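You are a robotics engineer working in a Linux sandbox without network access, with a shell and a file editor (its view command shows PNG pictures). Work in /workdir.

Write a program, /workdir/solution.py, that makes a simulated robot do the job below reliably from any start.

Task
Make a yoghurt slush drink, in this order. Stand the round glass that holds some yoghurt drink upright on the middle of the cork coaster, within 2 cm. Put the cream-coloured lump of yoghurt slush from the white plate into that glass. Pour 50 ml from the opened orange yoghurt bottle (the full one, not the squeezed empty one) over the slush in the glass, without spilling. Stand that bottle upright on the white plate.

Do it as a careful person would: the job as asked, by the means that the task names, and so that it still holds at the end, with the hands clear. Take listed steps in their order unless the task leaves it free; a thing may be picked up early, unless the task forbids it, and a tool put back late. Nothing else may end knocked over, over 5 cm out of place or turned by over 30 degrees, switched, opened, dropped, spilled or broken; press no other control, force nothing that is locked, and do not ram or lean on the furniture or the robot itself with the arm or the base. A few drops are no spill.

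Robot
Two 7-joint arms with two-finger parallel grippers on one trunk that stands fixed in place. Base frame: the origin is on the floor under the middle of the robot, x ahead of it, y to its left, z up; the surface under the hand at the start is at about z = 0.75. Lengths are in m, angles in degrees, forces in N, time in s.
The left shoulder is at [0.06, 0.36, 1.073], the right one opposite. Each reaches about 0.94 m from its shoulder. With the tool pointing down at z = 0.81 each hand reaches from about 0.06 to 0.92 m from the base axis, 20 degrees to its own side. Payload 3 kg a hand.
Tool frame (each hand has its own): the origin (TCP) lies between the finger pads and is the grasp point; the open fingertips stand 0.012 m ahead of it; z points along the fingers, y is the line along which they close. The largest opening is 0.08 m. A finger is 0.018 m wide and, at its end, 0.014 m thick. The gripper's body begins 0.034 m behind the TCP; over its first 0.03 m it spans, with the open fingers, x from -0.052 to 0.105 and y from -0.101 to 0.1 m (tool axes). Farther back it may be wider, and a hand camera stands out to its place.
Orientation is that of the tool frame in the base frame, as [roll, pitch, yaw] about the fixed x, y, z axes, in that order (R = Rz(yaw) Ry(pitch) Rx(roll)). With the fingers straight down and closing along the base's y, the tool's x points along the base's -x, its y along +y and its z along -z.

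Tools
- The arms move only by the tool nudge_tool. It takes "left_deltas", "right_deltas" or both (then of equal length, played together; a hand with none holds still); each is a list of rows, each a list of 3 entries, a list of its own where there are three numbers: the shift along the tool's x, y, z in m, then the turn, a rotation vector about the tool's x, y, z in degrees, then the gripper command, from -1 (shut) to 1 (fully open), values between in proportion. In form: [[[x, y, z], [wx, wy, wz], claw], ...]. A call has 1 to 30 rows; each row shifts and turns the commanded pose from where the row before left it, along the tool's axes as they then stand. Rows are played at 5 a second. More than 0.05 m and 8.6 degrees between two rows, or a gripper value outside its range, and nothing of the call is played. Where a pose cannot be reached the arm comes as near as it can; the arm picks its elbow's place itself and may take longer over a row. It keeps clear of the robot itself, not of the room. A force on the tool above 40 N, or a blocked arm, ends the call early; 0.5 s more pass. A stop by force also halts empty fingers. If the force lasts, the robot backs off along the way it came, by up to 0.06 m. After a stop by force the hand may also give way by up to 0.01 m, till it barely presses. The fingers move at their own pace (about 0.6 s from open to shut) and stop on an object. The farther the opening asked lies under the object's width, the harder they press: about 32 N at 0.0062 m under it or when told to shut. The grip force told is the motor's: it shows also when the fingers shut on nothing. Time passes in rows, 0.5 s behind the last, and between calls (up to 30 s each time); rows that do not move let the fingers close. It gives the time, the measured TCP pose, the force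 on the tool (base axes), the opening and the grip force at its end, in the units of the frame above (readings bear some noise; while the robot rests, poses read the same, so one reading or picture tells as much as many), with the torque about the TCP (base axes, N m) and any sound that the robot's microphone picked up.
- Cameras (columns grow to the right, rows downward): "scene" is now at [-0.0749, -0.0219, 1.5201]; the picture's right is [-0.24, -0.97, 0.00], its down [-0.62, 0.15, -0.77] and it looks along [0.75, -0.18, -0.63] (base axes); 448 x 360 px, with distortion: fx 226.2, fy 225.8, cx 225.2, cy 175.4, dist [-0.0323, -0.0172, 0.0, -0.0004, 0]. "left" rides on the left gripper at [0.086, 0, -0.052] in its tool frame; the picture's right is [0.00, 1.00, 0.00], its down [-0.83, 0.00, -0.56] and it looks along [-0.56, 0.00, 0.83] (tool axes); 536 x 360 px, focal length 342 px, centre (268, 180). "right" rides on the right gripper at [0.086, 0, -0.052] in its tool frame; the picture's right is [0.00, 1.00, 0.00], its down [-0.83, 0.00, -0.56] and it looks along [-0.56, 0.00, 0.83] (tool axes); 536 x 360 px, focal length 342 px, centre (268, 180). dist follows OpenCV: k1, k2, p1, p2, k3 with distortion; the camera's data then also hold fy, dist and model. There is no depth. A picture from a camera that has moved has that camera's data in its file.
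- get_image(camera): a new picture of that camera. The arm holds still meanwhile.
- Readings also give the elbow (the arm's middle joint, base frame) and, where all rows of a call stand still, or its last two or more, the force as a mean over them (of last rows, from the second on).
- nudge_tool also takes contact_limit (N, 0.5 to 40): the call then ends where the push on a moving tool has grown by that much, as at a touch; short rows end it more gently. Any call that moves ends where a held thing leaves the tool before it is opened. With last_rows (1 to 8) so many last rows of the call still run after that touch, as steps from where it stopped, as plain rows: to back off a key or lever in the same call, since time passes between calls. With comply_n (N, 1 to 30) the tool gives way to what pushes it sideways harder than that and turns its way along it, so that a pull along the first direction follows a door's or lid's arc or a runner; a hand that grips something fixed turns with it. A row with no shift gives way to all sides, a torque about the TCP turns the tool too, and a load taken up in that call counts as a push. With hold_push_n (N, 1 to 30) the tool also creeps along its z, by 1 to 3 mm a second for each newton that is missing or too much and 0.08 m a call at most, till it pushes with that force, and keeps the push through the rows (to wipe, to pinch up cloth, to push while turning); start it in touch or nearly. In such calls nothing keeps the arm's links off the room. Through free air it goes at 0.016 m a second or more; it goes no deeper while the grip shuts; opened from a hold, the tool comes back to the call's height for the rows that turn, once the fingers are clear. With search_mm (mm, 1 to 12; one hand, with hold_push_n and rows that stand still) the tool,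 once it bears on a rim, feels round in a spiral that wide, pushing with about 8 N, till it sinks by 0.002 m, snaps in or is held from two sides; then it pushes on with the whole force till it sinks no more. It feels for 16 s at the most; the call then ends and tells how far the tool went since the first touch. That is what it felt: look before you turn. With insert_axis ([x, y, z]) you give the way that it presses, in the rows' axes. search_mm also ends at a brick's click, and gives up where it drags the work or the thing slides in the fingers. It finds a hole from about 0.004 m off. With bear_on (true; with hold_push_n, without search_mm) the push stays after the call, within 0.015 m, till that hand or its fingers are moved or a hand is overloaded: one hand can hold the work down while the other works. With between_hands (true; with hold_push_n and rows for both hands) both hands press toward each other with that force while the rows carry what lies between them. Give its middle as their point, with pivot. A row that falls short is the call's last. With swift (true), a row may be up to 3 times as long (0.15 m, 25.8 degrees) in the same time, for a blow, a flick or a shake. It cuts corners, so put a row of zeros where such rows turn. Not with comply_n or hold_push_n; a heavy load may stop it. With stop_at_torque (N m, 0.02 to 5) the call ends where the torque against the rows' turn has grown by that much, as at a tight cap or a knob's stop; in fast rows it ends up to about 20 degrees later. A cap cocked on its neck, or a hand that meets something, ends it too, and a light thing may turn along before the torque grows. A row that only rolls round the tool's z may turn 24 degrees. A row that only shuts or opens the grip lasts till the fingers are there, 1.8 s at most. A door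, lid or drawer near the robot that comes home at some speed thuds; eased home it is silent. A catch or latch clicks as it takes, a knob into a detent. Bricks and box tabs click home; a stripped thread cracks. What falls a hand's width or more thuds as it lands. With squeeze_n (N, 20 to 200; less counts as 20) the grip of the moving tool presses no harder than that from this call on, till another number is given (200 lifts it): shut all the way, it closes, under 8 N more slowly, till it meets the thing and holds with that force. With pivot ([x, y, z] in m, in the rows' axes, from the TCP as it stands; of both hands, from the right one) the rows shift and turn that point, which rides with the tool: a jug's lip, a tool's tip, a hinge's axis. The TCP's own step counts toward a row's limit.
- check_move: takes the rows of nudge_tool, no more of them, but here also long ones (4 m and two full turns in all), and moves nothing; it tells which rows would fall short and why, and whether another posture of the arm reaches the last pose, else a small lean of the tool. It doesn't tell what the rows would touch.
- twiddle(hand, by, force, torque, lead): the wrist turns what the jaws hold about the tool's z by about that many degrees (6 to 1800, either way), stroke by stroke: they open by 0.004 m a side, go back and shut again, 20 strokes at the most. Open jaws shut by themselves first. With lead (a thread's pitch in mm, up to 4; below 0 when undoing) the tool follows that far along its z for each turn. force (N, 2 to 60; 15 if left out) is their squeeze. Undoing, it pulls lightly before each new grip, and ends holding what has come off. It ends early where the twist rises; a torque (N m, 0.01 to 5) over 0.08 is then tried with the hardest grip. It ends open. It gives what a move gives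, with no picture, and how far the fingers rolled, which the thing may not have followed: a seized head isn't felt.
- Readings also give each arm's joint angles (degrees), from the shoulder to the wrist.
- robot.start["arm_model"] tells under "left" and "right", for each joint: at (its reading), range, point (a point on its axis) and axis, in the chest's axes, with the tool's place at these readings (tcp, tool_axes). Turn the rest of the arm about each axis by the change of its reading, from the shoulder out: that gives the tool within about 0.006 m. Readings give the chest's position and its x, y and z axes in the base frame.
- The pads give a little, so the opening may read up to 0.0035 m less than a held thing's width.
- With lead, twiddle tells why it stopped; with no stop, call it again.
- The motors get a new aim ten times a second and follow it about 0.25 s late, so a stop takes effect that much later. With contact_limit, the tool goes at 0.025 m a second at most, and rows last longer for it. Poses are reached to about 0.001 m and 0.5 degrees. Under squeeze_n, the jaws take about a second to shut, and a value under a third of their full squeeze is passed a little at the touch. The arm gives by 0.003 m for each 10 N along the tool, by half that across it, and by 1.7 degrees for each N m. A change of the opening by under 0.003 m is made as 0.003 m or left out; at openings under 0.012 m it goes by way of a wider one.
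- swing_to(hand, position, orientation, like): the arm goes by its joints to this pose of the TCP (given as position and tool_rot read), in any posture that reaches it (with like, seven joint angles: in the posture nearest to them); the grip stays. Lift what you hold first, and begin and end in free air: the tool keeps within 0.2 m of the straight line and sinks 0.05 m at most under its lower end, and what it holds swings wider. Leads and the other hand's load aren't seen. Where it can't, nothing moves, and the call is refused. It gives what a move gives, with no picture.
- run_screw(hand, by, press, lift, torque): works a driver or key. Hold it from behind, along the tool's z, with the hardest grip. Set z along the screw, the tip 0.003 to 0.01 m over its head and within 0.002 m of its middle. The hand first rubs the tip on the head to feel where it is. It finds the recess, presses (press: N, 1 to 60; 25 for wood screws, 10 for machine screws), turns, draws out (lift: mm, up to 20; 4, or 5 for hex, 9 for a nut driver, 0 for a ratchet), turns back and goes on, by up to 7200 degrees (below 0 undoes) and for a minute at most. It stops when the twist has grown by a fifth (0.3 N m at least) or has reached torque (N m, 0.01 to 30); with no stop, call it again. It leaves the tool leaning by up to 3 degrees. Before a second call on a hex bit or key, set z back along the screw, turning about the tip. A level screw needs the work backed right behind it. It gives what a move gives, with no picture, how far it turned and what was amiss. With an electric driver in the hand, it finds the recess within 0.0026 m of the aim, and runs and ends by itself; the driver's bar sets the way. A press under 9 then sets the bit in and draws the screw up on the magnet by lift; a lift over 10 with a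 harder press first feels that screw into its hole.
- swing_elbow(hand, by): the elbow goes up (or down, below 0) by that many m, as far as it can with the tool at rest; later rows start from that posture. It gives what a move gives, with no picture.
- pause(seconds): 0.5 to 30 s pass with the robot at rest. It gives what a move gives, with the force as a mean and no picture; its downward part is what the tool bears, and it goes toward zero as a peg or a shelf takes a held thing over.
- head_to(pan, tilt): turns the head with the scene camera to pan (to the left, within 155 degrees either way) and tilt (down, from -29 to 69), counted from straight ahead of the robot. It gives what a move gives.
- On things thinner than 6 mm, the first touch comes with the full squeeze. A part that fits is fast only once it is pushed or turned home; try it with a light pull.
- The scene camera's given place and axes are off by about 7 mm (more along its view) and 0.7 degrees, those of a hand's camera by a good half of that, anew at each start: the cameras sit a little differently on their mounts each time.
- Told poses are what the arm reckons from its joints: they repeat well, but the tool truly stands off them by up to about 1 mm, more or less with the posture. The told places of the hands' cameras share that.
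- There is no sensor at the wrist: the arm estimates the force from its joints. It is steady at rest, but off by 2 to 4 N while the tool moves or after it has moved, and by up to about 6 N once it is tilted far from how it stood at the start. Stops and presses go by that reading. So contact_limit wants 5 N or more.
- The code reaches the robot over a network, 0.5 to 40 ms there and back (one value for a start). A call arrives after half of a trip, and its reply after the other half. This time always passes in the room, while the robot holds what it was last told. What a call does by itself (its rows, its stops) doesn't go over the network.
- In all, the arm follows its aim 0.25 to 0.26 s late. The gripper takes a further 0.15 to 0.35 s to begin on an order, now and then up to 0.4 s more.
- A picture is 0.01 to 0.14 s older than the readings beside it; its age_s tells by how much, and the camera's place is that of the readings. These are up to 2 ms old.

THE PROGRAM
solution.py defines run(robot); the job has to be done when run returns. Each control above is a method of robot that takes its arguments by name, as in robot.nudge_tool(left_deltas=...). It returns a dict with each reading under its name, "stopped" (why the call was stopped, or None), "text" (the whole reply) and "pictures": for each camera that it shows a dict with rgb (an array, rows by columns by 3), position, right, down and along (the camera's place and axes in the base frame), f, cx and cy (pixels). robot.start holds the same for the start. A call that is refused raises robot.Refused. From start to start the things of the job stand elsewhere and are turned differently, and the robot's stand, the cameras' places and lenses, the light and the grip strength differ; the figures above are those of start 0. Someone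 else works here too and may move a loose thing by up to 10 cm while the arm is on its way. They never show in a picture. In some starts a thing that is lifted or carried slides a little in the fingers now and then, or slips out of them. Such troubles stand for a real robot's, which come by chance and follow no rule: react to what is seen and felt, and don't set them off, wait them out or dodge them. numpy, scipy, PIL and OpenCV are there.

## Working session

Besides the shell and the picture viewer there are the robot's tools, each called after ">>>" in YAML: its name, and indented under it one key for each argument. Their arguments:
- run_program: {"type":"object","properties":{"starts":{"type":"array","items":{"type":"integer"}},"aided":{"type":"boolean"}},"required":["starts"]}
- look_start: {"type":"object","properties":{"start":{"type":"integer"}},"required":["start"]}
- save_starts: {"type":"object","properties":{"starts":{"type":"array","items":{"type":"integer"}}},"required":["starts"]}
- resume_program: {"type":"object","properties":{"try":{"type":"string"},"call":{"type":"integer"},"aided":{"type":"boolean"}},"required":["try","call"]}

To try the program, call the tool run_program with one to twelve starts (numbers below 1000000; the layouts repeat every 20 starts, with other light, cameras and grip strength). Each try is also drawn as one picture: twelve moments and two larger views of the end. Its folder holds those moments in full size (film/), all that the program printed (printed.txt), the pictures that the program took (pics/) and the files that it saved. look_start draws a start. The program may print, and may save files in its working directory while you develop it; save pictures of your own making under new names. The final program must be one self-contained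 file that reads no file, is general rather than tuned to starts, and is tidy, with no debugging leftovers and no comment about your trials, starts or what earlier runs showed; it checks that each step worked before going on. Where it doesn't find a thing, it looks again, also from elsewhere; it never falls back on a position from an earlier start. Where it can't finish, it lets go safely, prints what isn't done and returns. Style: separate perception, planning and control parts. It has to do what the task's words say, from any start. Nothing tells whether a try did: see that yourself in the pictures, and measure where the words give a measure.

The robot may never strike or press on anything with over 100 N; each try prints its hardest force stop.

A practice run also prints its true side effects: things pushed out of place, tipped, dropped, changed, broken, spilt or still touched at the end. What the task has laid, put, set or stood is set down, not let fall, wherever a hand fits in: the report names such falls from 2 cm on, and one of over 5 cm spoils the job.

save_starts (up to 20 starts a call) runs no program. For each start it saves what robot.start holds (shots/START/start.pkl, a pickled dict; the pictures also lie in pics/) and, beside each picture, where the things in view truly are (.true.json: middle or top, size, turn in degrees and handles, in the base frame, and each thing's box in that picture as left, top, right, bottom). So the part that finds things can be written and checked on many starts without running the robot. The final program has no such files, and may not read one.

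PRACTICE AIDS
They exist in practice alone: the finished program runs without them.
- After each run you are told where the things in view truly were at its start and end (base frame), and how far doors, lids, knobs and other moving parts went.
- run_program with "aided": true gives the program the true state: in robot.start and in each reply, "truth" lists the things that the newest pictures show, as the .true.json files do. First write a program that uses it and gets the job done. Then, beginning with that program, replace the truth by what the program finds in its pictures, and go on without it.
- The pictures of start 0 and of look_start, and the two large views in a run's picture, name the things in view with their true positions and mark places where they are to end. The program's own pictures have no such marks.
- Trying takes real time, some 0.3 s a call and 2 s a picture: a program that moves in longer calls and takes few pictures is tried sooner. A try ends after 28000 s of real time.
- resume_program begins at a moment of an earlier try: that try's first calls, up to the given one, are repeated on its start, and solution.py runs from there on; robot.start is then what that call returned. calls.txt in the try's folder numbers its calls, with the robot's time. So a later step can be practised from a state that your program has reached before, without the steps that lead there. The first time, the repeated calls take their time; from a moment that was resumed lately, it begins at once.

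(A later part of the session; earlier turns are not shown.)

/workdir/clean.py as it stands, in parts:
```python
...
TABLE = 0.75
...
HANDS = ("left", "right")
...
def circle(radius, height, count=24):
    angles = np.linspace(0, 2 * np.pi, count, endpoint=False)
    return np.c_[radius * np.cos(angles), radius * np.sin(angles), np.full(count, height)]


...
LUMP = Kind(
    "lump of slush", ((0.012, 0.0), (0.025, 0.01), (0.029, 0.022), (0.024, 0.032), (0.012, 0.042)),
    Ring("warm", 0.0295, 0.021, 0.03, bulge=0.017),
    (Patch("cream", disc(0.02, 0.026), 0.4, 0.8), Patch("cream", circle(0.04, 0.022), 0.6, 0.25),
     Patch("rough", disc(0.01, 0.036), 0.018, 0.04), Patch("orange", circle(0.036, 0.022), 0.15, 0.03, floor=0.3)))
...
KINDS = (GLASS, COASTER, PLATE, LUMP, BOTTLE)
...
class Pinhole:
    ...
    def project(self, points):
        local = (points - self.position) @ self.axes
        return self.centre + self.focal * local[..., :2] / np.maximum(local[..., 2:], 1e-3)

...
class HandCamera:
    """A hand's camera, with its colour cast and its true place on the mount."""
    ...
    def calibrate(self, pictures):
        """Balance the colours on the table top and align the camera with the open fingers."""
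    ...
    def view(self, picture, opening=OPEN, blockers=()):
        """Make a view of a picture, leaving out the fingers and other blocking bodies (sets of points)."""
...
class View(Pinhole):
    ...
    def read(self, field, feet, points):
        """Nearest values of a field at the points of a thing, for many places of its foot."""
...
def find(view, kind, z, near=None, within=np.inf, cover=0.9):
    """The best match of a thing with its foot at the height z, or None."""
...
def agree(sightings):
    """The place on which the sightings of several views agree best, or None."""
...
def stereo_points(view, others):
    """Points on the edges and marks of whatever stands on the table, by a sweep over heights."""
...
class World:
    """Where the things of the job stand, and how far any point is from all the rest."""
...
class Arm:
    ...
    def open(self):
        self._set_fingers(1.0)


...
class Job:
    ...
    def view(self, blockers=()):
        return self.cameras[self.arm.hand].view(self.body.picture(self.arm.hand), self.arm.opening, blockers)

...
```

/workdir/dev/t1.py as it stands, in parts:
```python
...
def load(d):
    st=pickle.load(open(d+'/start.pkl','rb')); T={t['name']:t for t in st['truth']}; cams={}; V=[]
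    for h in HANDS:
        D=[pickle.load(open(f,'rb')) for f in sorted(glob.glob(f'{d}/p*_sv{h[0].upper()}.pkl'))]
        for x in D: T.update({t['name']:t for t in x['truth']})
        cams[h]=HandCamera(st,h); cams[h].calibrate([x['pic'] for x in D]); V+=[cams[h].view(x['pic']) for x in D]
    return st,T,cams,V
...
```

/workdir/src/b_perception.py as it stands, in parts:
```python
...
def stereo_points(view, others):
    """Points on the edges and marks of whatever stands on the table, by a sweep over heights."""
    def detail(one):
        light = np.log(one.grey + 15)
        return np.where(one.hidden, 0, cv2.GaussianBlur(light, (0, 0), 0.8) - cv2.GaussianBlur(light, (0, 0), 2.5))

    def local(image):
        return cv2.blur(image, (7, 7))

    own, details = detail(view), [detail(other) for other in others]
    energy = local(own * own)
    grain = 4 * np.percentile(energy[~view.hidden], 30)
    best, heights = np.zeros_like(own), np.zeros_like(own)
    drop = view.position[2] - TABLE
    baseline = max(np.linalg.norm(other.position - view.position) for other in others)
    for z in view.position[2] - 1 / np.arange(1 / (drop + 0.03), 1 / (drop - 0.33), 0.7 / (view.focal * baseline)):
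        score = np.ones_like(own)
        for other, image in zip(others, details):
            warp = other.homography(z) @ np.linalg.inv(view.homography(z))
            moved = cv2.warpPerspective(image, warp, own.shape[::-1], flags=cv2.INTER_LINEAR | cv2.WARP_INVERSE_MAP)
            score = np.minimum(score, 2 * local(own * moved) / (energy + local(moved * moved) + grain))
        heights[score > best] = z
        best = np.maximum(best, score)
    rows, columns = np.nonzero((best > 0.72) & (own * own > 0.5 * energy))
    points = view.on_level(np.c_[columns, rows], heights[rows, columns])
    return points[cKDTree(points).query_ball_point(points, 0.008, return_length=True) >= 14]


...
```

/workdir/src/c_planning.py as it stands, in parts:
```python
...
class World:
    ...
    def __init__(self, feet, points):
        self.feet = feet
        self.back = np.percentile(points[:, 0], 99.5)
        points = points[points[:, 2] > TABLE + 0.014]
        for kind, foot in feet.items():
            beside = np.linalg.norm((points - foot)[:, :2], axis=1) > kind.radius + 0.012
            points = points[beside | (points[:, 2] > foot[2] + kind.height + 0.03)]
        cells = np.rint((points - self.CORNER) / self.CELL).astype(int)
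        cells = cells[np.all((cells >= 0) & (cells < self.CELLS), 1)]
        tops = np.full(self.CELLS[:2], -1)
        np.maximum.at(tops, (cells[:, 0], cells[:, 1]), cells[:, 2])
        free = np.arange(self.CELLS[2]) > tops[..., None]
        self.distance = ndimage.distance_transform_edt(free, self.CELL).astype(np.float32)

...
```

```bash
                 for plan in self.planner.plans(hand, self.arms[hand].pose, self.arms[hand].joints, stages)]
        plans.sort(key=lambda plan: plan.cost)
        return next((plan for plan in plans[:40] if self.arms[plan.hand].can_follow(plan.path)), None)

    def set_out(self, stages):
        """Go to where the first stage begins, with the hand that holds the load or is best placed."""
        hands = [self.arm.hand] if self.load else HANDS
        plan = self.best_plan(stages, hands) or (self.load and self.best_plan(stages[:1], hands))
        if not plan:
            raise Failure(f"no clear way was found to work with the {stages[0].target.name}")
        if self.arm and self.arm.hand != plan.hand:
            self.park()
        self.arm = self.arms[plan.hand]
        self.go(plan.route)
        return plan.heading, plan.pitch

    def park(self):
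        stage = Stage(lambda heading, pitch: np.r_[PARKING[self.arm.hand], heading, pitch][None], pitches=(90,))
        plan = self.best_plan([stage], [self.arm.hand])
        self.go(plan.route if plan else np.r_[self.arm.pose[:2], SURVEY_HEIGHT, self.arm.pose[3:]])

    def go(self, poses):
        for pose in np.atleast_2d(poses):
            self.arm.go(pose, GENTLE if self.load else BRISK)
            if self.load and not self.holds(self.load):
                raise Setback(f"the {self.load.kind.name} slipped out of the fingers")

    # ---- taking and putting down

    def holds(self, grip):
        return abs(self.arm.opening - grip.width) < 0.008

    def check_load(self):
        """After a setback: if the load is gone, find where it has come to lie."""
        if self.load:
            self.body.pause(1.5)
            if not self.holds(self.load):
                kind, self.load = self.load.kind, None
                self.arm.open()
                self.world.feet[kind] = np.r_[self.arm.pose[:2], self.world.seat(self.arm.pose)]
                self.go(raised(self.arm.pose, 0.06))
                self.search(kind)

    def pick(self, kind, later_stages):
        grip = GRIPS[kind]

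        def leg(heading, pitch):
            return pick_leg(grip, self.world.feet[kind], heading, pitch)

        heading, pitch = self.set_out([Stage(leg, kind, None, grip.pitches)] + later_stages)
        self.confirm(kind)
        look, over, grasp, lifted = leg(heading, pitch)
        self.go(over)
        self.recheck(kind, look)
        touched = self.arm.feel_toward(grasp, 0.004, 8.0)
        if not touched:
            self.arm.close(grip.force)
        if touched or not self.holds(grip):
            self.arm.open()
            self.go([over, look])
            raise Setback(f"the fingers did not get hold of the {kind.name}")
        self.load, self.taken_from, self.mouth = grip, self.world.feet.pop(kind), nominal_mouth(pitch)
        self.go(lifted)

    def stand_on(self, base):
        kind = self.load.kind
        heading, pitch = self.set_out([self.standing(kind, base)])
        self.confirm(base)
        leg = stand_leg(self.load, self.world.seat_on(base), heading, pitch)
        self.go(leg[1])
        self.recheck(base, leg[0])
        self.set_down(leg)
        self.confirm(kind)
        self.confirm(base)

    def set_down(self, leg):
        """Lower the load till it stands, let go and draw back."""
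        _, near, down, over, look = leg
        self.go(near)
        for _ in range(4):
            height = self.arm.pose[2]
            touched = self.arm.feel_toward(raised(down, -0.012))
            if not touched or self.arm.pose[2] < down[2] + 0.003 or self.arm.pose[2] > height - 0.002:
                break
        kind, self.load = self.load.kind, None
        self.world.feet[kind] = np.r_[down[:2], self.world.seat(down)]
        self.arm.open()
        self.go([raised(over, max(0.0, self.arm.pose[2] - down[2])), look])

    def put_lump_in(self):
        heading, pitch = self.set_out([self.dropping_in()])
        self.confirm(GLASS)
        look, near, low, clear, _ = drop_in_leg(self.world.feet[GLASS], heading, pitch)
        self.go(near)
        self.recheck(GLASS, look)
        self.arm.feel_toward(low)
        self.load = None
        self.arm.open()
        self.go([clear, look])
        self.lump_in = True
        self.confirm(GLASS)

    # ---- pouring

    def pour(self):
        heading, pitch = self.set_out([self.pouring(), self.standing(BOTTLE, PLATE)])
        self.confirm(GLASS)
        for _ in range(6):
            self.go(pour_pose(self.world.feet[GLASS], self.mouth, heading, pitch, 0))
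            self.measure()
            tilt = self.next_tilt()
            if tilt is None:
                break
            poses = [pour_pose(self.world.feet[GLASS], self.mouth, heading, pitch, angle)
                     for angle in np.linspace(0, tilt, 30)]
            self.arm.sweep(poses, GENTLE)
            self.deepest_tilt = tilt
            self.body.pause(2.0)
            self.arm.sweep(poses[::-1], GENTLE)
            self.body.pause(2.0)
        self.pouring_over = True

    def measure(self):
        """Beside the glass: see how the bottle sits in the fingers and how much has been poured."""
        picture, camera = self.body.picture(self.arm.hand), self.cameras[self.arm.hand]
        place, axes = self.arm.tool()
        mouth = held_mouth(camera.view(picture, self.arm.opening), place + axes @ self.mouth)
        if mouth is not None:
            self.mouth = axes.T @ (mouth - place)
        view = camera.view(picture, self.arm.opening, self.blockers(GLASS))
        sighting = self.spot(GLASS, 0.015, view)
        level = sighting and drink_level(view, sighting.foot)
        if not level:
            raise Setback("the drink in the glass could not be seen")
        self.world.feet[GLASS] = sighting.foot
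        self.first_level = self.first_level or level
        self.poured = glass_holds(self.first_level, level)

    def next_tilt(self):
        """The tilt that brings the portion nearer without passing it, or None once it is poured."""
        missing = PORTION_ML - self.poured
        if self.deepest_tilt is None:
            return tilt_that_keeps(BOTTLE_FULL_ML - 0.8 * PORTION_ML)
        if missing < 2.5 or self.deepest_tilt >= MAX_TILT:
            return None
        return tilt_that_keeps(bottle_keeps(self.deepest_tilt) - min(missing, 0.8 * missing + 3))

    # ---- ending

    def finish(self):
        """Put back whatever is still held, and bring the hand clear."""
        if self.load:
            def leg(heading, pitch):
                return stand_leg(grip, self.taken_from, heading, pitch)

            grip = self.load
            plan = self.best_plan([Stage(leg, grip.kind, grip)], [self.arm.hand])
            if plan:
                self.go(plan.route)
            foot = self.taken_from if plan else np.r_[self.arm.pose[:2], self.world.seat(self.arm.pose)]
            self.set_down(stand_leg(grip, foot, *self.arm.pose[3:]))
        if self.arm:
            self.park()


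def run(robot):
    job = Job(robot)
    for part in (job.work, job.finish):
        try:
            part()
        except (Failure, Setback, robot.Refused) as trouble:
            print(f"Stopped: {trouble}.")
    undone = job.left_undone()
    print("Not done: " + "; ".join(undone) + "." if undone else f"Done; {job.poured:.0f} ml were poured.")
E
cat > src/z_dev.py <<'E'


# ---- development hooks
import pickle as _pk, time as _time, traceback as _tb
_logf = open('log.txt', 'w')
_T = {}
_KEY={GLASS:'round glass',COASTER:'coaster',PLATE:'side plate',LUMP:'lump of yoghurt slush',BOTTLE:'opened yoghurt bottle'}
np.set_printoptions(precision=3, suppress=True, linewidth=220)
def _log(*a): print(*a, file=_logf, flush=True)
_J = []
def _wrap(cls, name, after):
    f = getattr(cls, name)
    def g(self, *a, **k):
        t = _time.process_time()
        r = f(self, *a, **k)
        after(self, r, a, _time.process_time() - t)
        return r
    setattr(cls, name, g)
_N = [0]
def _picture(self, hand):
    r = self.robot.get_image(camera=hand); _N[0] += 1
    _T.update({t['name']: t for t in r.get('truth', [])})
    j = _J[0]
    _pk.dump(dict(pic=r['pictures'][hand], hand=hand, truth=dict(_T), read={k: v for k, v in self.reading.items() if k not in ('pictures', 'truth', 'arm_model')},
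                  load=j.load and j.load.kind.name, feet=j.world and {k.name: v for k, v in j.world.feet.items()}, by=[f.name for f in _tb.extract_stack()[-6:-1]]), open(f'p{_N[0]:02d}.pkl', 'wb'))
    return r['pictures'][hand]
Body.picture = _picture
def _err(kind, foot):
    t = _T.get(_KEY[kind]); return ((foot - np.array(t['centre']))[:2] * 1e3).round(1) if t else ''
_wrap(Job, '__init__', lambda s, r, a, t: (_J.append(s), _pk.dump(s.start, open('start.pkl', 'wb'))))
_wrap(World, '__init__', lambda s, r, a, t: (_pk.dump(({k.name: v for k, v in a[0].items()}, a[1]), open('world.pkl', 'wb')), _log('world', {k.name: (v, _err(k, v)) for k, v in s.feet.items()}, 'back', s.back)))
_wrap(Job, 'spot', lambda s, r, a, t: _log(f'  p{_N[0]} spot', a[0].name, a[1], r and (round(r.score, 2), r.foot, _err(a[0], r.foot))))
_wrap(Planner, 'plans', lambda s, r, a, t: _log(f'  plans {a[0]} n={len(r)} {t:.1f}s', r and round(r[0].cost, 2)))
_wrap(Arm, 'can_follow', lambda s, r, a, t: r or _log('  check fails', s.hand, a[0][3:, 3].round(), _CK[0]))
_CK = [0]
def _would(self, hand, rows):
    reply = self.robot.check_move(**{hand + "_deltas": rows}); _CK[0] = (len(rows), reply['text'][:200])
    return not any("would fall short" in key for key in reply)
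Body.would_reach = _would
_wrap(Job, 'best_plan', lambda s, r, a, t: _log('PLAN', r and (r.hand, round(r.cost, 2), r.heading, r.pitch, list(dict.fromkeys(r.path[:, 3].round().tolist())), 'z', r.route[:, 2])))
def _nudged(s, r, a, t):
    h = a[0]; q = s.reading
    _log(f"    t{q['time_s']} {h[0]} n{len(a[1])}", q[h + '_position'], 'w', q[h + '_grip_width'], 'F', q[h + '_ft_force'], 'q', np.round(q[h + '_joint angles']).astype(int).tolist(), (r or '')[:110], *[v for k, v in q.items() if 'sound' in k or 'heard' in k])
_wrap(Body, 'nudge', _nudged)
_wrap(Job, 'measure', lambda s, r, a, t: _log(f'MEASURE p{_N[0]} first {s.first_level * 1e3:.2f} poured {s.poured:.1f} tilt {s.deepest_tilt} mouth', (s.mouth - nominal_mouth(s.arm.pose[4])) * 1e3))
E
cat > dev/build.sh <<'E'
#!/bin/bash
cd /workdir
cat src/a_head.py src/b_perception.py src/c_planning.py src/d_control.py src/e_job.py > clean.py
if [ "$1" = clean ]; then cp clean.py solution.py; else cat clean.py src/z_dev.py $1 > solution.py; fi
python -m py_compile solution.py && wc -l solution.py
E
chmod +x dev/build.sh; dev/build.sh
cat > dev/t4.py <<'E'
import sys,glob,pickle,time
exec(open('/workdir/clean.py').read())
np.set_printoptions(precision=3,suppress=True,linewidth=200)
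KEY={GLASS:'round glass',COASTER:'coaster',PLATE:'side plate',LUMP:'lump of yoghurt slush',BOTTLE:'opened yoghurt bottle'}
print([(t,round(bottle_keeps(t),1)) for t in range(0,90,8)])
for d in sorted(glob.glob('runs/007*')):
    st=pickle.load(open(d+'/start.pkl','rb')); V=[];P=[]
    for h in HANDS:
        D=[pickle.load(open(f,'rb'))['pic'] for f in sorted(glob.glob(f'{d}/p*_sv{h[0].upper()}.pkl'))]
        c=HandCamera(st,h); c.calibrate(D); v=[c.view(x) for x in D]; V+=v
        P+=[stereo_points(v[i+1],[v[i],v[i+2]]) for i in range(0,len(v),3)]
    feet={k:agree([find(v,k,TABLE+0.006*(k is LUMP)) for v in V]) for k in KINDS}
    t=time.time(); W=World(feet,np.vstack(P)); print(d,{k.name:v for k,v in feet.items()},W.back,time.time()-t)
    class Rb: start=st
    J=Job(Rb); J.world=W; pl=Planner(st,W)
    for kind in (GLASS,LUMP,BOTTLE):
        g=GRIPS[kind]; later={GLASS:lambda:[J.standing(GLASS,COASTER)],LUMP:lambda:[J.dropping_in()],BOTTLE:lambda:[J.pouring(),J.standing(BOTTLE,PLATE)]}[kind]()
        for h in HANDS:
            t=time.time(); r=pl.plans(h,J.arms[h].pose,J.arms[h].joints,[Stage(lambda a,b:pick_leg(g,W.feet[kind],a,b),kind,None,g.pitches)]+later)
            print('  ',kind.name,h,len(r),'%.1fs'%(time.time()-t),r and (round(r[0].cost,2),r[0].pitch,list(dict.fromkeys(r[0].path[:,3].round().tolist())),r[0].path[:,2]-0.75))
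        if kind is GLASS: W.feet[GLASS]=W.seat_on(COASTER)
        if kind is LUMP: del W.feet[LUMP]
E
python dev/t4.py
```

```text
1313 solution.py
[(0, np.float64(130.1)), (8, np.float64(126.2)), (16, np.float64(121.2)), (24, np.float64(115.7)), (32, np.float64(109.4)), (40, np.float64(102.1)), (48, np.float64(93.4)), (56, np.float64(82.1)), (64, np.float64(65.3)), (72, np.float64(41.5)), (80, np.float64(17.1)), (88, np.float64(1.2))]
runs/007_start0 {'glass': array([ 0.849, -0.157,  0.75 ]), 'coaster': array([0.579, 0.002, 0.75 ]), 'plate': array([ 0.491, -0.233,  0.75 ]), 'lump of slush': array([ 0.491, -0.231,  0.756]), 'opened bottle': array([0.748, 0.258, 0.75 ])} 1.0272676968500865 0.575941801071167
   glass left 0 0.1s []
   glass right 42 0.2s (np.float64(5.01), np.float64(110.0), [180.0], array([0.334, 0.334, 0.264, 0.264, 0.124, 0.078, 0.118, 0.118, 0.144, 0.144, 0.114, 0.084, 0.13 , 0.27 ]))
   lump of slush left 90 0.7s (np.float64(0.46), np.float64(90.0), [-180.0, -285.0, -255.0], array([0.361, 0.361, 0.208, 0.208, 0.08 , 0.032, 0.072, 0.13 , 0.258, 0.258, 0.163, 0.113, 0.143, 0.258]))
   lump of slush right 0 0.1s []
   opened bottle left 83 1.8s (np.float64(5.65), np.float64(46.0), [-180.0, -360.0, -315.0, -420.0], array([0.361, 0.361, 0.231, 0.231, 0.129, 0.078, 0.118, 0.17 , 0.204, 0.204, 0.154, 0.162, 0.129, 0.127, 0.129, 0.162, 0.154, 0.17 , 0.17 , 0.144, 0.114, 0.084, 0.135, 0.237]))
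   opened bottle right 0 0.0s []
runs/007_start13 {'glass': array([ 0.804, -0.109,  0.75 ]), 'coaster': array([0.558, 0.024, 0.75 ]), 'plate': array([ 0.441, -0.18 ,  0.75 ]), 'lump of slush': array([ 0.441, -0.178,  0.756]), 'opened bottle': array([0.696, 0.4  , 0.75 ])} 0.9926642451663908 0.5706818103790283
   glass left 0 0.1s []
   glass right 90 2.9s (np.float64(1.92), np.float64(95.0), [180.0, 195.0, 210.0], array([0.403, 0.403, 0.256, 0.256, 0.124, 0.078, 0.118, 0.13 , 0.144, 0.144, 0.114, 0.084, 0.13 , 0.262]))
   lump of slush left 90 0.8s (np.float64(0.29), np.float64(90.0), [180.0, 135.0, 165.0], array([0.426, 0.426, 0.208, 0.208, 0.08 , 0.032, 0.072, 0.072, 0.258, 0.258, 0.163, 0.113, 0.143, 0.258]))
   lump of slush right 90 0.7s (np.float64(0.37), np.float64(90.0), [180.0, 300.0], array([0.403, 0.403, 0.208, 0.208, 0.08 , 0.032, 0.072, 0.072, 0.258, 0.258, 0.163, 0.113, 0.143, 0.258]))
   opened bottle left 90 0.8s (np.float64(2.61), np.float64(46.0), [180.0, 90.0, 45.0, -45.0], array([0.426, 0.426, 0.231, 0.231, 0.129, 0.078, 0.118, 0.22 , 0.22 , 0.204, 0.154, 0.162, 0.129, 0.127, 0.129, 0.162, 0.154, 0.154, 0.144, 0.144, 0.114, 0.084, 0.135, 0.237]))
   opened bottle right 0 0.0s []
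runs/007_start22 {'glass': array([ 0.804, -0.16 ,  0.75 ]), 'coaster': array([0.566, 0.09 , 0.75 ]), 'plate': array([ 0.44 , -0.232,  0.75 ]), 'lump of slush': array([ 0.44 , -0.23 ,  0.756]), 'opened bottle': array([ 0.707, -0.085,  0.75 ])} 0.9880549418912485 0.6663506031036377
   glass left 0 0.1s []
   glass right 90 3.1s (np.float64(1.77), np.float64(95.0), [180.0, 195.0, 225.0], array([0.414, 0.414, 0.256, 0.256, 0.124, 0.078, 0.118, 0.22 , 0.22 , 0.144, 0.114, 0.084, 0.13 , 0.262]))
   lump of slush left 90 0.8s (np.float64(0.28), np.float64(90.0), [-180.0, -225.0], array([0.365, 0.365, 0.208, 0.208, 0.08 , 0.032, 0.072, 0.072, 0.258, 0.258, 0.163, 0.113, 0.143, 0.258]))
   lump of slush right 90 0.8s (np.float64(0.57), np.float64(90.0), [180.0, 300.0, 315.0], array([0.414, 0.414, 0.208, 0.208, 0.08 , 0.032, 0.072, 0.072, 0.258, 0.258, 0.163, 0.113, 0.143, 0.258]))
   opened bottle left 90 2.2s (np.float64(1.19), np.float64(38.0), [-180.0, -345.0, -315.0, -405.0], array([0.365, 0.365, 0.217, 0.217, 0.129, 0.078, 0.118, 0.118, 0.204, 0.204, 0.154, 0.162, 0.129, 0.127, 0.129, 0.162, 0.154, 0.154, 0.144, 0.144, 0.114, 0.084, 0.135, 0.223]))
   opened bottle right 90 3.1s (np.float64(1.31), np.float64(38.0), [180.0, 315.0, 345.0, 270.0], array([0.414, 0.414, 0.217, 0.217, 0.129, 0.078, 0.118, 0.22 , 0.22 , 0.204, 0.154, 0.162, 0.129, 0.127, 0.129, 0.162, 0.154, 0.154, 0.144, 0.144, 0.114, 0.084, 0.135, 0.223]))
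runs/007_start7 {'glass': array([ 0.802, -0.008,  0.75 ]), 'coaster': array([0.555, 0.096, 0.75 ]), 'plate': array([ 0.444, -0.08 ,  0.75 ]), 'lump of slush': array([ 0.444, -0.078,  0.756]), 'opened bottle': array([0.743, 0.119, 0.75 ])} 0.9883748176061855 0.5394666194915771
   glass left 90 0.8s (np.float64(2.08), np.float64(103.0), [180.0, 195.0, 225.0], array([0.429, 0.429, 0.264, 0.264, 0.124, 0.078, 0.118, 0.118, 0.144, 0.144, 0.114, 0.084, 0.13 , 0.27 ]))
   glass right 90 1.6s (np.float64(1.93), np.float64(103.0), [180.0, 210.0, 225.0], array([0.369, 0.369, 0.264, 0.264, 0.124, 0.078, 0.118, 0.118, 0.144, 0.144, 0.114, 0.084, 0.13 , 0.27 ]))
   lump of slush left 90 0.7s (np.float64(0.27), np.float64(90.0), [180.0, 150.0], array([0.429, 0.429, 0.208, 0.208, 0.08 , 0.032, 0.072, 0.072, 0.258, 0.258, 0.163, 0.113, 0.143, 0.258]))
   lump of slush right 90 0.7s (np.float64(0.28), np.float64(90.0), [180.0, 210.0], array([0.369, 0.369, 0.208, 0.208, 0.08 , 0.032, 0.072, 0.072, 0.258, 0.258, 0.163, 0.113, 0.143, 0.258]))
   opened bottle left 90 2.6s (np.float64(1.53), np.float64(46.0), [180.0, 15.0, 105.0], array([0.429, 0.429, 0.231, 0.231, 0.129, 0.078, 0.118, 0.118, 0.204, 0.204, 0.154, 0.162, 0.129, 0.127, 0.129, 0.162, 0.154, 0.154, 0.144, 0.144, 0.114, 0.084, 0.135, 0.237]))
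   opened bottle right 90 2.7s (np.float64(1.48), np.float64(46.0), [180.0, 345.0, 270.0], array([0.369, 0.369, 0.231, 0.231, 0.129, 0.078, 0.118, 0.22 , 0.22 , 0.204, 0.154, 0.162, 0.129, 0.127, 0.129, 0.162, 0.154, 0.154, 0.144, 0.144, 0.114, 0.084, 0.135, 0.237]))
```

```bash
cd /workdir; wc -l src/*.py; cat > dev/t5.py <<'E'
import sys,glob,pickle,time
exec(open('/workdir/clean.py').read())
from PIL import Image
out=[]
for d in sorted(glob.glob('runs/007*')):
    st=pickle.load(open(d+'/start.pkl','rb')); V=[];P=[]
    for h in HANDS:
        D=[pickle.load(open(f,'rb'))['pic'] for f in sorted(glob.glob(f'{d}/p*_sv{h[0].upper()}.pkl'))]
        c=HandCamera(st,h); c.calibrate(D); v=[c.view(x) for x in D]; V+=v
        P+=[stereo_points(v[i+1],[v[i],v[i+2]]) for i in range(0,len(v),3)]
    feet={k:agree([find(v,k,TABLE+0.006*(k is LUMP)) for v in V]) for k in KINDS}
    W=World(feet,np.vstack(P)); pickle.dump(({k.name:v for k,v in feet.items()},np.vstack(P)),open(d+'/world.pkl','wb'))
    H=(W.distance==0).sum(2)[::-1,::-1][:200,20:330]
    im=cv2.applyColorMap(np.clip(H*7,0,255).astype(np.uint8),cv2.COLORMAP_TURBO)[:,:,::-1].copy(); im[H==0]=255
    out.append(cv2.resize(im,None,fx=2.5,fy=2.5,interpolation=cv2.INTER_NEAREST))
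Image.fromarray(np.vstack([np.hstack(out[:2]),np.hstack(out[2:])])).save('pics/a.png')
E
python dev/t5.py
```

```text
  181 src/a_head.py
  291 src/b_perception.py
  312 src/c_planning.py
  134 src/d_control.py
  350 src/e_job.py
   45 src/z_dev.py
 1313 total
```

View /workdir/pics/a.png

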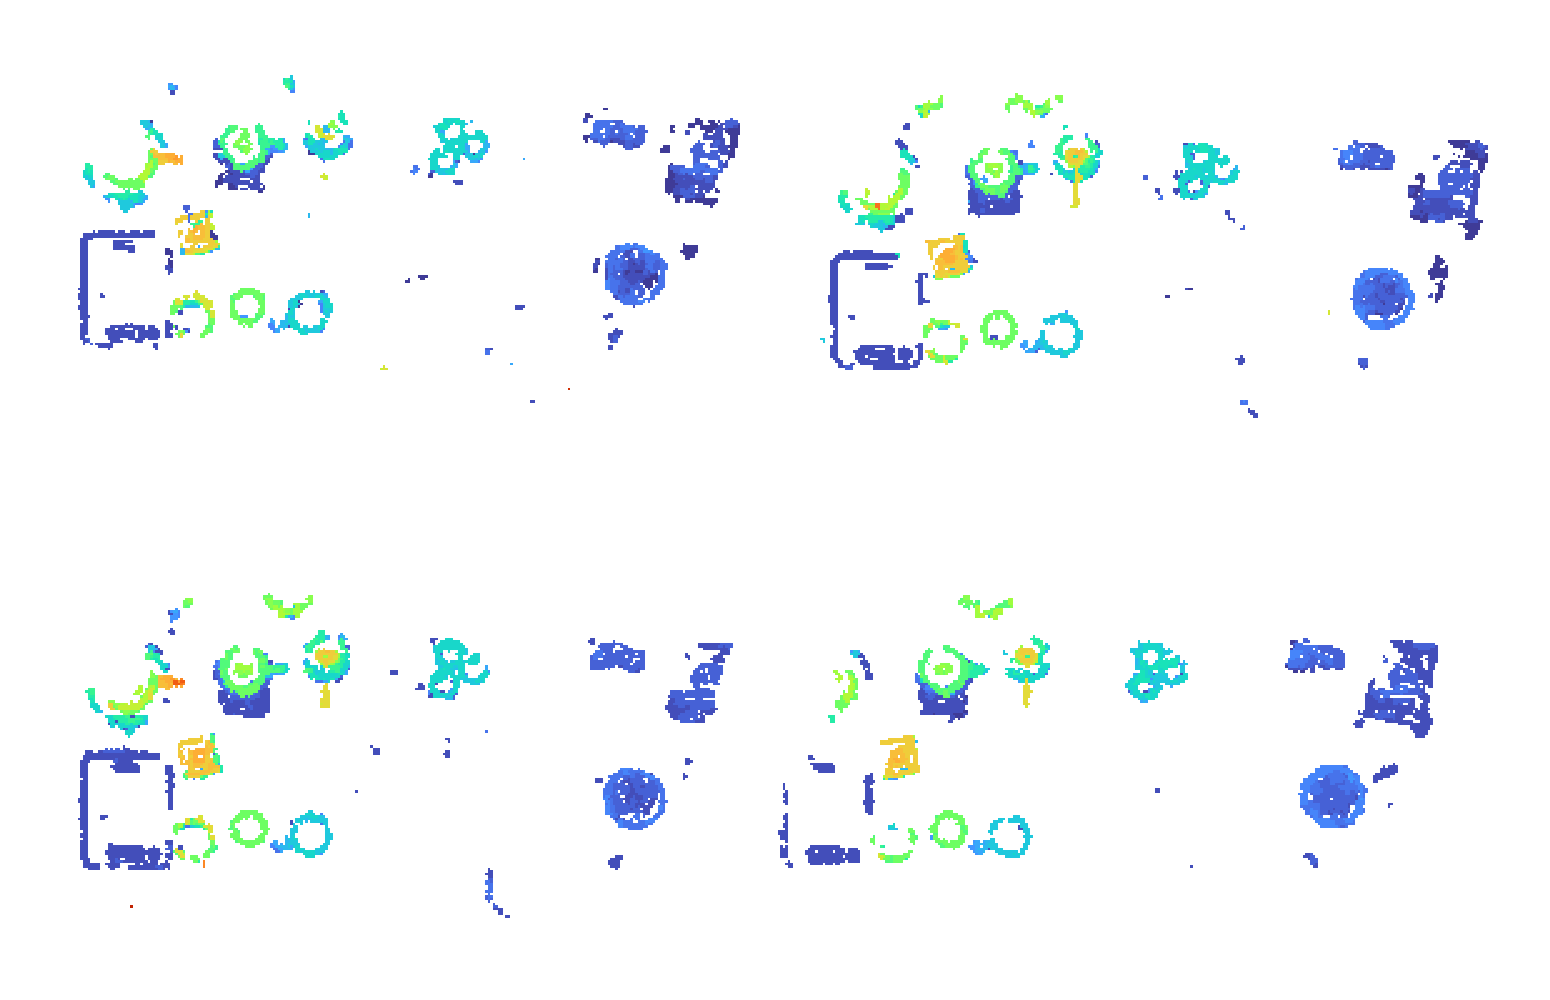

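```bash
cd /workdir; cat > dev/t6.py <<'E'
import sys,glob,pickle,time
exec(open('/workdir/clean.py').read())
from PIL import Image
out=[]
for d in sorted(glob.glob('runs/007*'))[:3]:
    st=pickle.load(open(d+'/start.pkl','rb')); feet,_=pickle.load(open(d+'/world.pkl','rb')); pl=feet['plate']
    for h in HANDS:
        D=[pickle.load(open(f,'rb'))['pic'] for f in sorted(glob.glob(f'{d}/p*_sv{h[0].upper()}.pkl'))]
        c=HandCamera(st,h); c.calibrate(D); v=[c.view(x) for x in D]
        for i in range(0,len(v),3):
            P=stereo_points(v[i+1],[v[i],v[i+2]]); Q=P-pl
            bad=(Q[:,2]>0.03)&(((Q[:,0]<0.3)&(Q[:,1]<0.38)&(Q[:,1]>-0.12))|(Q[:,0]<-0.0))
            for k in('glass','opened bottle','lump of slush'): bad&=np.linalg.norm((P-feet[k])[:,:2],axis=1)>0.05
            if bad.any():
                im=D[i+1]['rgb'].copy(); u=v[i+1].project(P[bad]).astype(int); im[u[:,1],u[:,0]]=[255,0,0]
                for q in u[::10]: cv2.circle(im,tuple(q.tolist()),10,(255,0,0))
                out.append(im)
out+=[out[0]*0]*9
Image.fromarray(np.vstack([np.hstack(out[i:i+3]) for i in (0,3,6)])).save('pics/a.png')
E
python dev/t6.py
```

```text
(no output)
```

View /workdir/pics/a.png

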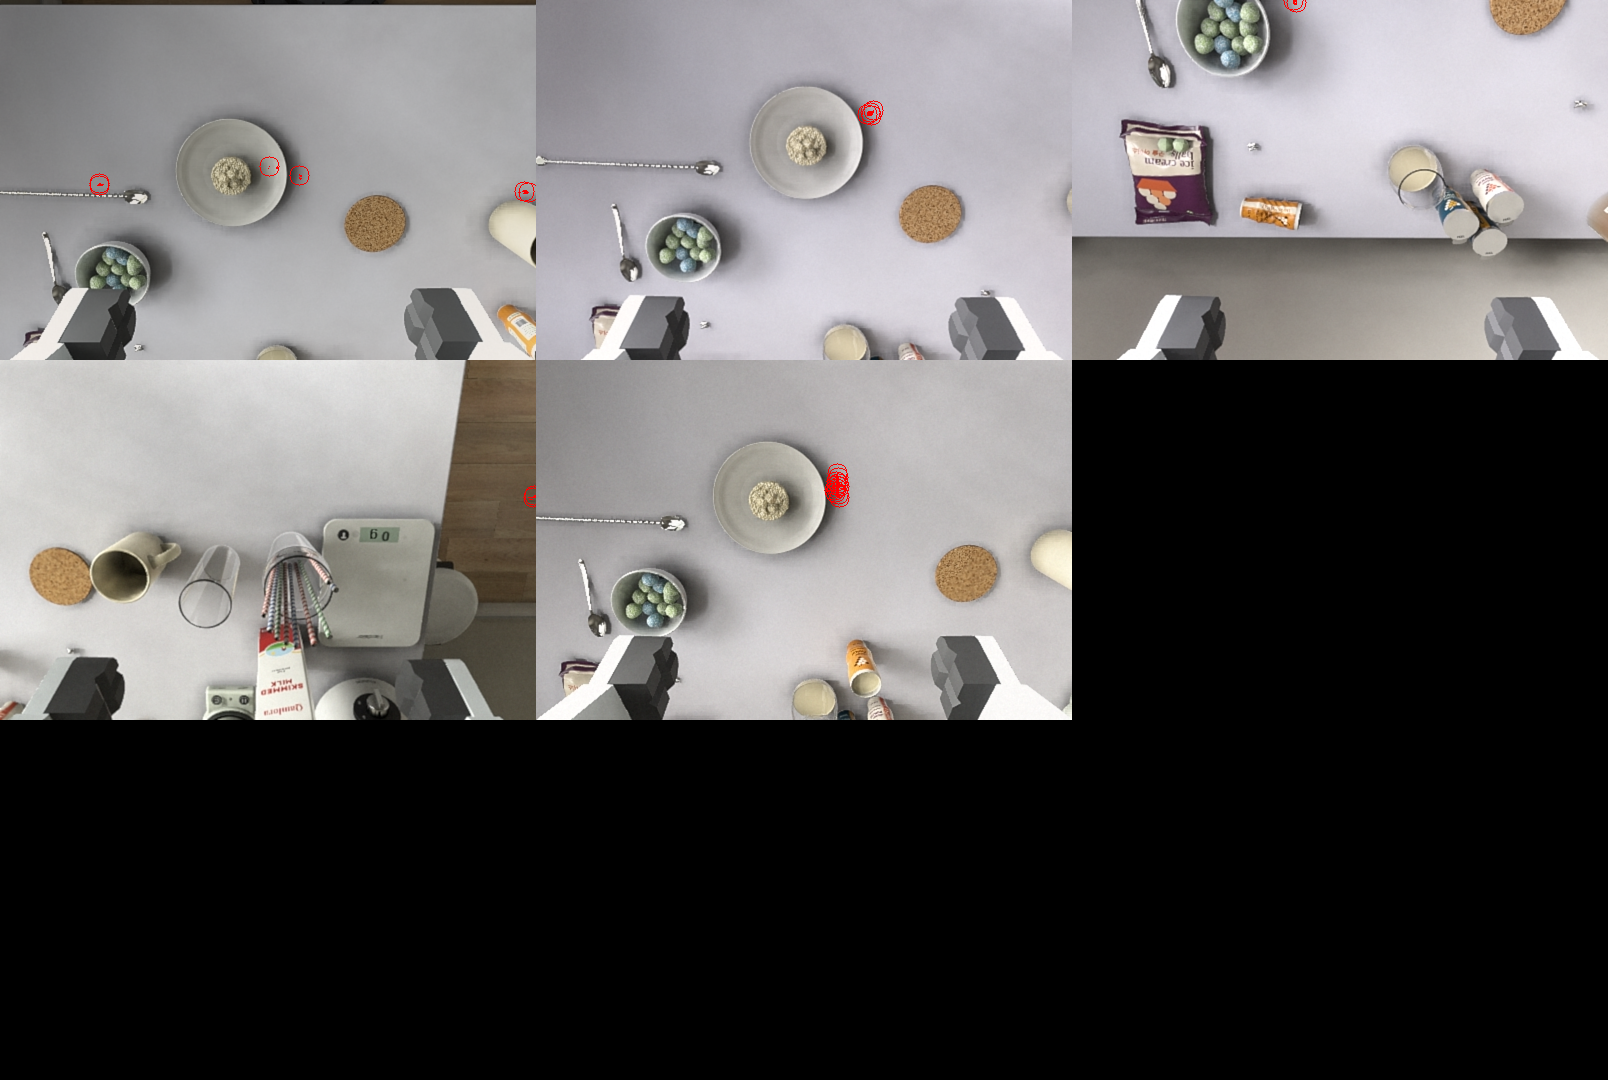

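```bash
cd /workdir; sed -i 's/grain = 4 \* np.percentile(energy\[~view.hidden\], 30)/grain = 4 * np.percentile(energy[~view.hidden], 30) + 1.2e-4/; s/return_length=True) >= 14/return_length=True) >= 12/' src/b_perception.py; dev/build.sh; python dev/t5.py; python dev/t4.py | cut -c1-110
```

```text
1313 solution.py
[(0, np.float64(130.1)), (8, np.float64(126.2)), (16, np.float64(121.2)), (24, np.float64(115.7)), (32, np.flo
runs/007_start0 {'glass': array([ 0.849, -0.157,  0.75 ]), 'coaster': array([0.579, 0.002, 0.75 ]), 'plate': a
   glass left 0 0.1s []
   glass right 90 1.1s (np.float64(1.79), np.float64(95.0), [180.0, 255.0, 285.0], array([0.334, 0.334, 0.256,
   lump of slush left 90 0.8s (np.float64(0.24), np.float64(90.0), [-180.0, -210.0], array([0.361, 0.361, 0.20
   lump of slush right 90 0.7s (np.float64(0.27), np.float64(90.0), [180.0, 195.0, 210.0], array([0.334, 0.334
   opened bottle left 90 2.3s (np.float64(3.83), np.float64(46.0), [-180.0, -360.0, -390.0], array([0.361, 0.3
   opened bottle right 0 0.0s []
runs/007_start13 {'glass': array([ 0.804, -0.109,  0.75 ]), 'coaster': array([0.558, 0.024, 0.75 ]), 'plate': 
   glass left 0 0.1s []
   glass right 90 2.7s (np.float64(1.65), np.float64(95.0), [180.0, 195.0, 210.0], array([0.403, 0.403, 0.256,
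   lump of slush left 90 0.7s (np.float64(0.29), np.float64(90.0), [180.0, 135.0, 165.0], array([0.426, 0.426,
   lump of slush right 90 0.6s (np.float64(0.37), np.float64(90.0), [180.0, 300.0], array([0.403, 0.403, 0.208
   opened bottle left 90 0.8s (np.float64(2.59), np.float64(46.0), [180.0, 90.0, 45.0, -45.0], array([0.426, 0
   opened bottle right 0 0.0s []
runs/007_start22 {'glass': array([ 0.804, -0.16 ,  0.75 ]), 'coaster': array([0.566, 0.09 , 0.75 ]), 'plate': 
   glass left 0 0.1s []
   glass right 90 2.7s (np.float64(1.76), np.float64(95.0), [180.0, 195.0, 225.0], array([0.414, 0.414, 0.256,
   lump of slush left 90 0.7s (np.float64(0.28), np.float64(90.0), [-180.0, -225.0], array([0.365, 0.365, 0.20
   lump of slush right 90 0.6s (np.float64(0.57), np.float64(90.0), [180.0, 300.0, 315.0], array([0.414, 0.414
   opened bottle left 90 1.9s (np.float64(1.29), np.float64(38.0), [-180.0, -330.0, -300.0, -405.0], array([0.
   opened bottle right 90 2.8s (np.float64(1.31), np.float64(38.0), [180.0, 315.0, 345.0, 270.0], array([0.414
runs/007_start7 {'glass': array([ 0.802, -0.008,  0.75 ]), 'coaster': array([0.555, 0.096, 0.75 ]), 'plate': a
   glass left 90 0.7s (np.float64(1.88), np.float64(103.0), [180.0, 195.0, 225.0], array([0.429, 0.429, 0.264,
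   glass right 90 1.4s (np.float64(1.74), np.float64(103.0), [180.0, 210.0, 225.0], array([0.369, 0.369, 0.264
   lump of slush left 90 0.7s (np.float64(0.27), np.float64(90.0), [180.0, 150.0], array([0.429, 0.429, 0.208,
   lump of slush right 90 0.7s (np.float64(0.28), np.float64(90.0), [180.0, 210.0], array([0.369, 0.369, 0.208
   opened bottle left 90 2.4s (np.float64(1.53), np.float64(46.0), [180.0, 15.0, 105.0], array([0.429, 0.429, 
   opened bottle right 90 2.6s (np.float64(1.48), np.float64(46.0), [180.0, 345.0, 270.0], array([0.369, 0.369
```

View /workdir/pics/a.png

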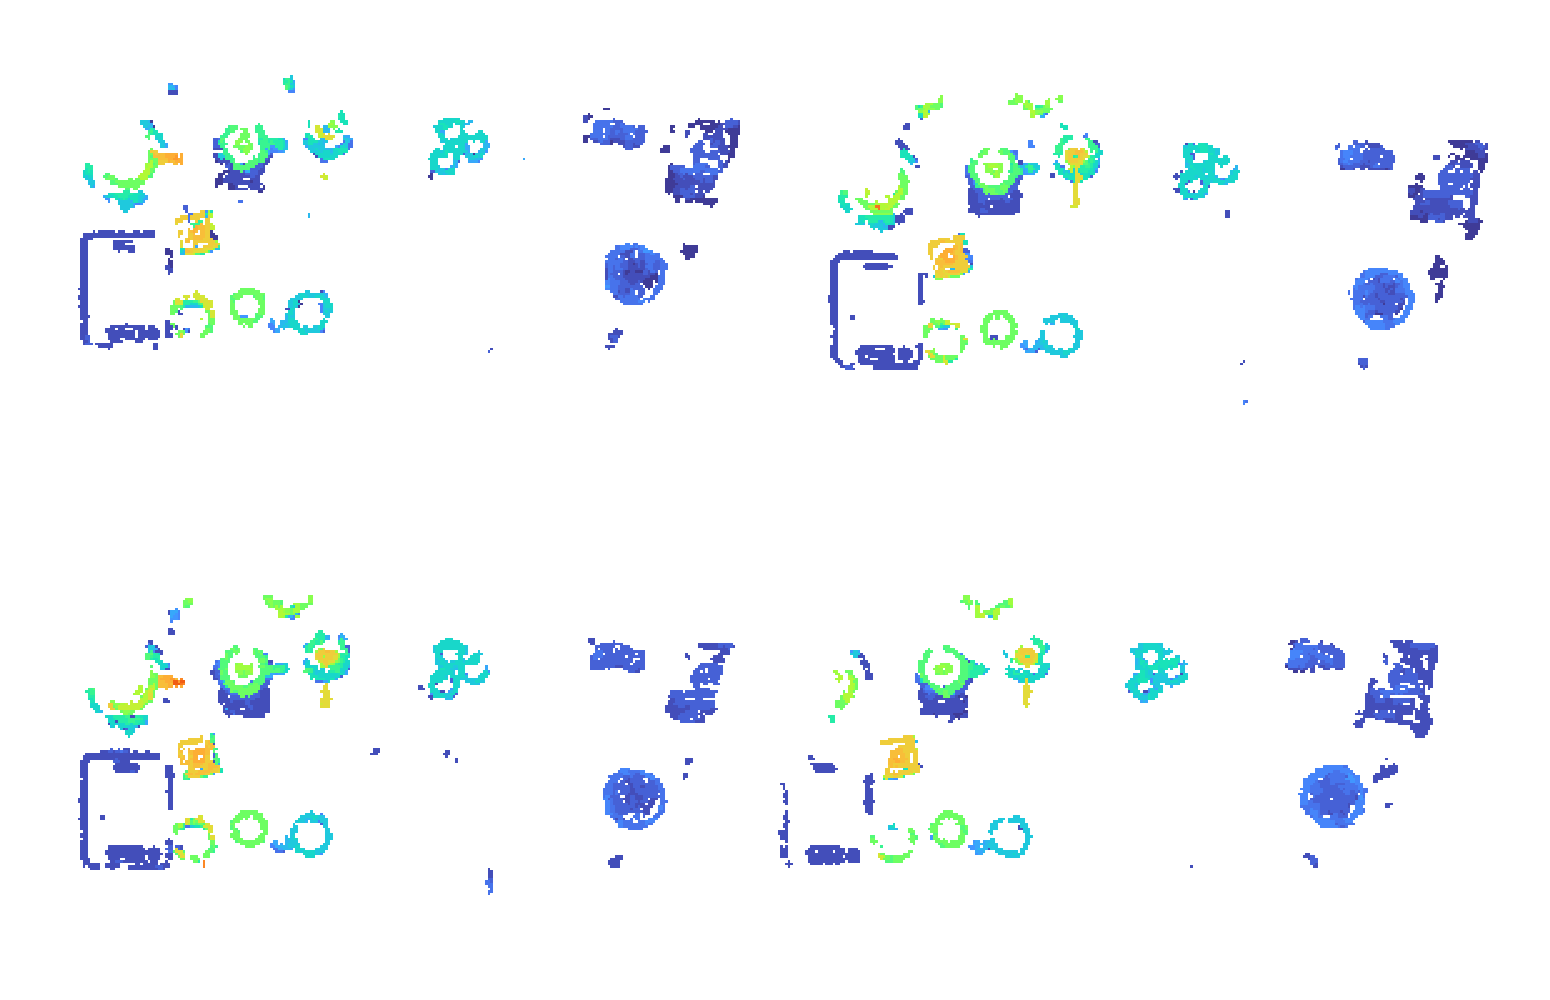

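```bash
cd /workdir; python - <<'E'
s=open('src/c_planning.py').read()
s=s.replace('''kind.radius + 0.012
            points = points[beside | (points[:, 2] > foot[2] + kind.height + 0.03)]
''','''kind.radius + 0.015
            points = points[beside | (points[:, 2] > foot[2] + kind.height + 0.04)]
        points = points[cKDTree(points).query_ball_point(points, 0.012, return_length=True) >= 15]
''')
open('src/c_planning.py','w').write(s)
E
dev/build.sh
```

```text
1314 solution.py
```

>>> run_program:
  starts: [0,13]
  aided: true

```text
start 0: the program ran to its end; ended at 150 s after 141 calls; force stops 0; side effects: none; picture: runs/008_start0/film.png
truly, at the start (base frame, m): round glass middle [0.852, -0.159, 0.796], turned -90.0 degrees; coaster middle [0.58, 0.002, 0.753], turned 48.0 degrees; lump of yoghurt slush middle [0.49, -0.23, 0.777], turned -90.0 degrees; opened yoghurt bottle middle [0.754, 0.256, 0.799], turned -10.0 degrees; side plate middle [0.49, -0.23, 0.76], turned -90.0 degrees; green ice cream ball middle [0.631, -0.388, 0.779], turned -50.0 degrees; blue ice cream ball middle [0.613, -0.42, 0.779], turned -10.0 degrees; green ice cream ball middle [0.668, -0.388, 0.779], turned -90.0 degrees; blue ice cream ball middle [0.63, -0.408, 0.767], turned 110.0 degrees; green ice cream ball middle [0.65, -0.395, 0.767], turned 70.0 degrees; small bowl middle [0.65, -0.42, 0.773], turned -90.0 degrees; green ice cream ball middle [0.628, -0.433, 0.767], turned 150.0 degrees; green ice cream ball middle [0.65, -0.42, 0.767], turned -90.0 degrees; blue ice cream ball middle [0.687, -0.421, 0.779], turned -130.0 degrees; mug middle [0.57, 0.245, 0.797], turned 110.0 degrees; green ice cream ball middle [0.671, -0.408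, 0.767], turned 30.0 degrees
truly, at the end (base frame, m): round glass middle [0.581, -0.001, 0.802], turned -65.0 degrees; coaster middle [0.58, 0.002, 0.753], turned 48.0 degrees; opened yoghurt bottle middle [0.754, 0.256, 0.799], turned -10.0 degrees; side plate middle [0.49, -0.23, 0.76], turned -90.0 degrees; paper straw middle [0.545, 0.48, 0.858], turned 145.0 degrees; paper straw middle [0.592, 0.482, 0.858], turned 48.0 degrees; paper straw middle [0.572, 0.431, 0.858], turned -84.0 degrees; paper straw middle [0.598, 0.471, 0.858], turned 15.0 degrees; paper straw middle [0.6, 0.457, 0.858], turned -14.0 degrees; lid middle [0.735, 0.45, 0.981], turned -78.0 degrees
truly, parts that move: syrup pump slides from 0 (shut) to 13 (open) mm: -0 at the start, -0 to -0 on the way, -0 at the end
Stopped: no clear way was found to work with the opened bottle.
Not done: pour 50 ml (0 ml were measured); stand the bottle on the plate.

start 13: the program ran to its end; ended at 126 s after 123 calls; force stops 0; side effects: none; picture: runs/008_start13/film.png
truly, at the start (base frame, m): round glass middle [0.802, -0.109, 0.796], turned -90.0 degrees; coaster middle [0.557, 0.023, 0.753], turned 174.0 degrees; lump of yoghurt slush middle [0.44, -0.18, 0.777], turned -90.0 degrees; opened yoghurt bottle middle [0.695, 0.401, 0.799], turned -83.0 degrees; side plate middle [0.44, -0.18, 0.76], turned -90.0 degrees; syrup pump middle [0.868, 0.245, 0.959], slid to -0.0 (shut 0.0, open 0.013); lid middle [0.685, 0.5, 0.981], turned -78.0 degrees; green ice cream ball middle [0.581, -0.338, 0.779], turned -50.0 degrees; green ice cream ball middle [0.618, -0.338, 0.779], turned -90.0 degrees; blue ice cream ball middle [0.563, -0.37, 0.779], turned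 -10.0 degrees; blue ice cream ball middle [0.637, -0.371, 0.779], turned -130.0 degrees; frother lid middle [0.86, 0.41, 0.898], turned -90.0 degrees; green ice cream ball middle [0.6, -0.345, 0.767], turned 70.0 degrees; small bowl middle [0.6, -0.37, 0.773], turned -90.0 degrees; green ice cream ball middle [0.618, -0.402, 0.779], turned -170.0 degrees; blue ice cream ball middle [0.58, -0.358, 0.767], turned 110.0 degrees
truly, at the end (base frame, m): round glass middle [0.557, 0.022, 0.802], turned -74.0 degrees; coaster middle [0.557, 0.023, 0.753], turned 174.0 degrees; opened yoghurt bottle middle [0.695, 0.401, 0.799], turned -83.0 degrees; side plate middle [0.44, -0.18, 0.76], turned -90.0 degrees; paper straw middle [0.542, 0.532, 0.858], turned 48.0 degrees; paper straw middle [0.548, 0.521, 0.858], turned 15.0 degrees; paper straw middle [0.55, 0.507, 0.858], turned -14.0 degrees; lid middle [0.685, 0.5, 0.981], turned -78.0 degrees; pint glass middle [0.519, 0.511, 0.825], turned -90.0 degrees
truly, parts that move: syrup pump slides from 0 (shut) to 13 (open) mm: -0 at the start, -0 to -0 on the way, -0 at the end; blender drive turns from 0 (shut) to 180 (open) degrees: -0 at the start, -0 to -0 on the way, -0 at the end
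Stopped: no clear way was found to work with the opened bottle.
Not done: pour 50 ml (0 ml were measured); stand the bottle on the plate.
```

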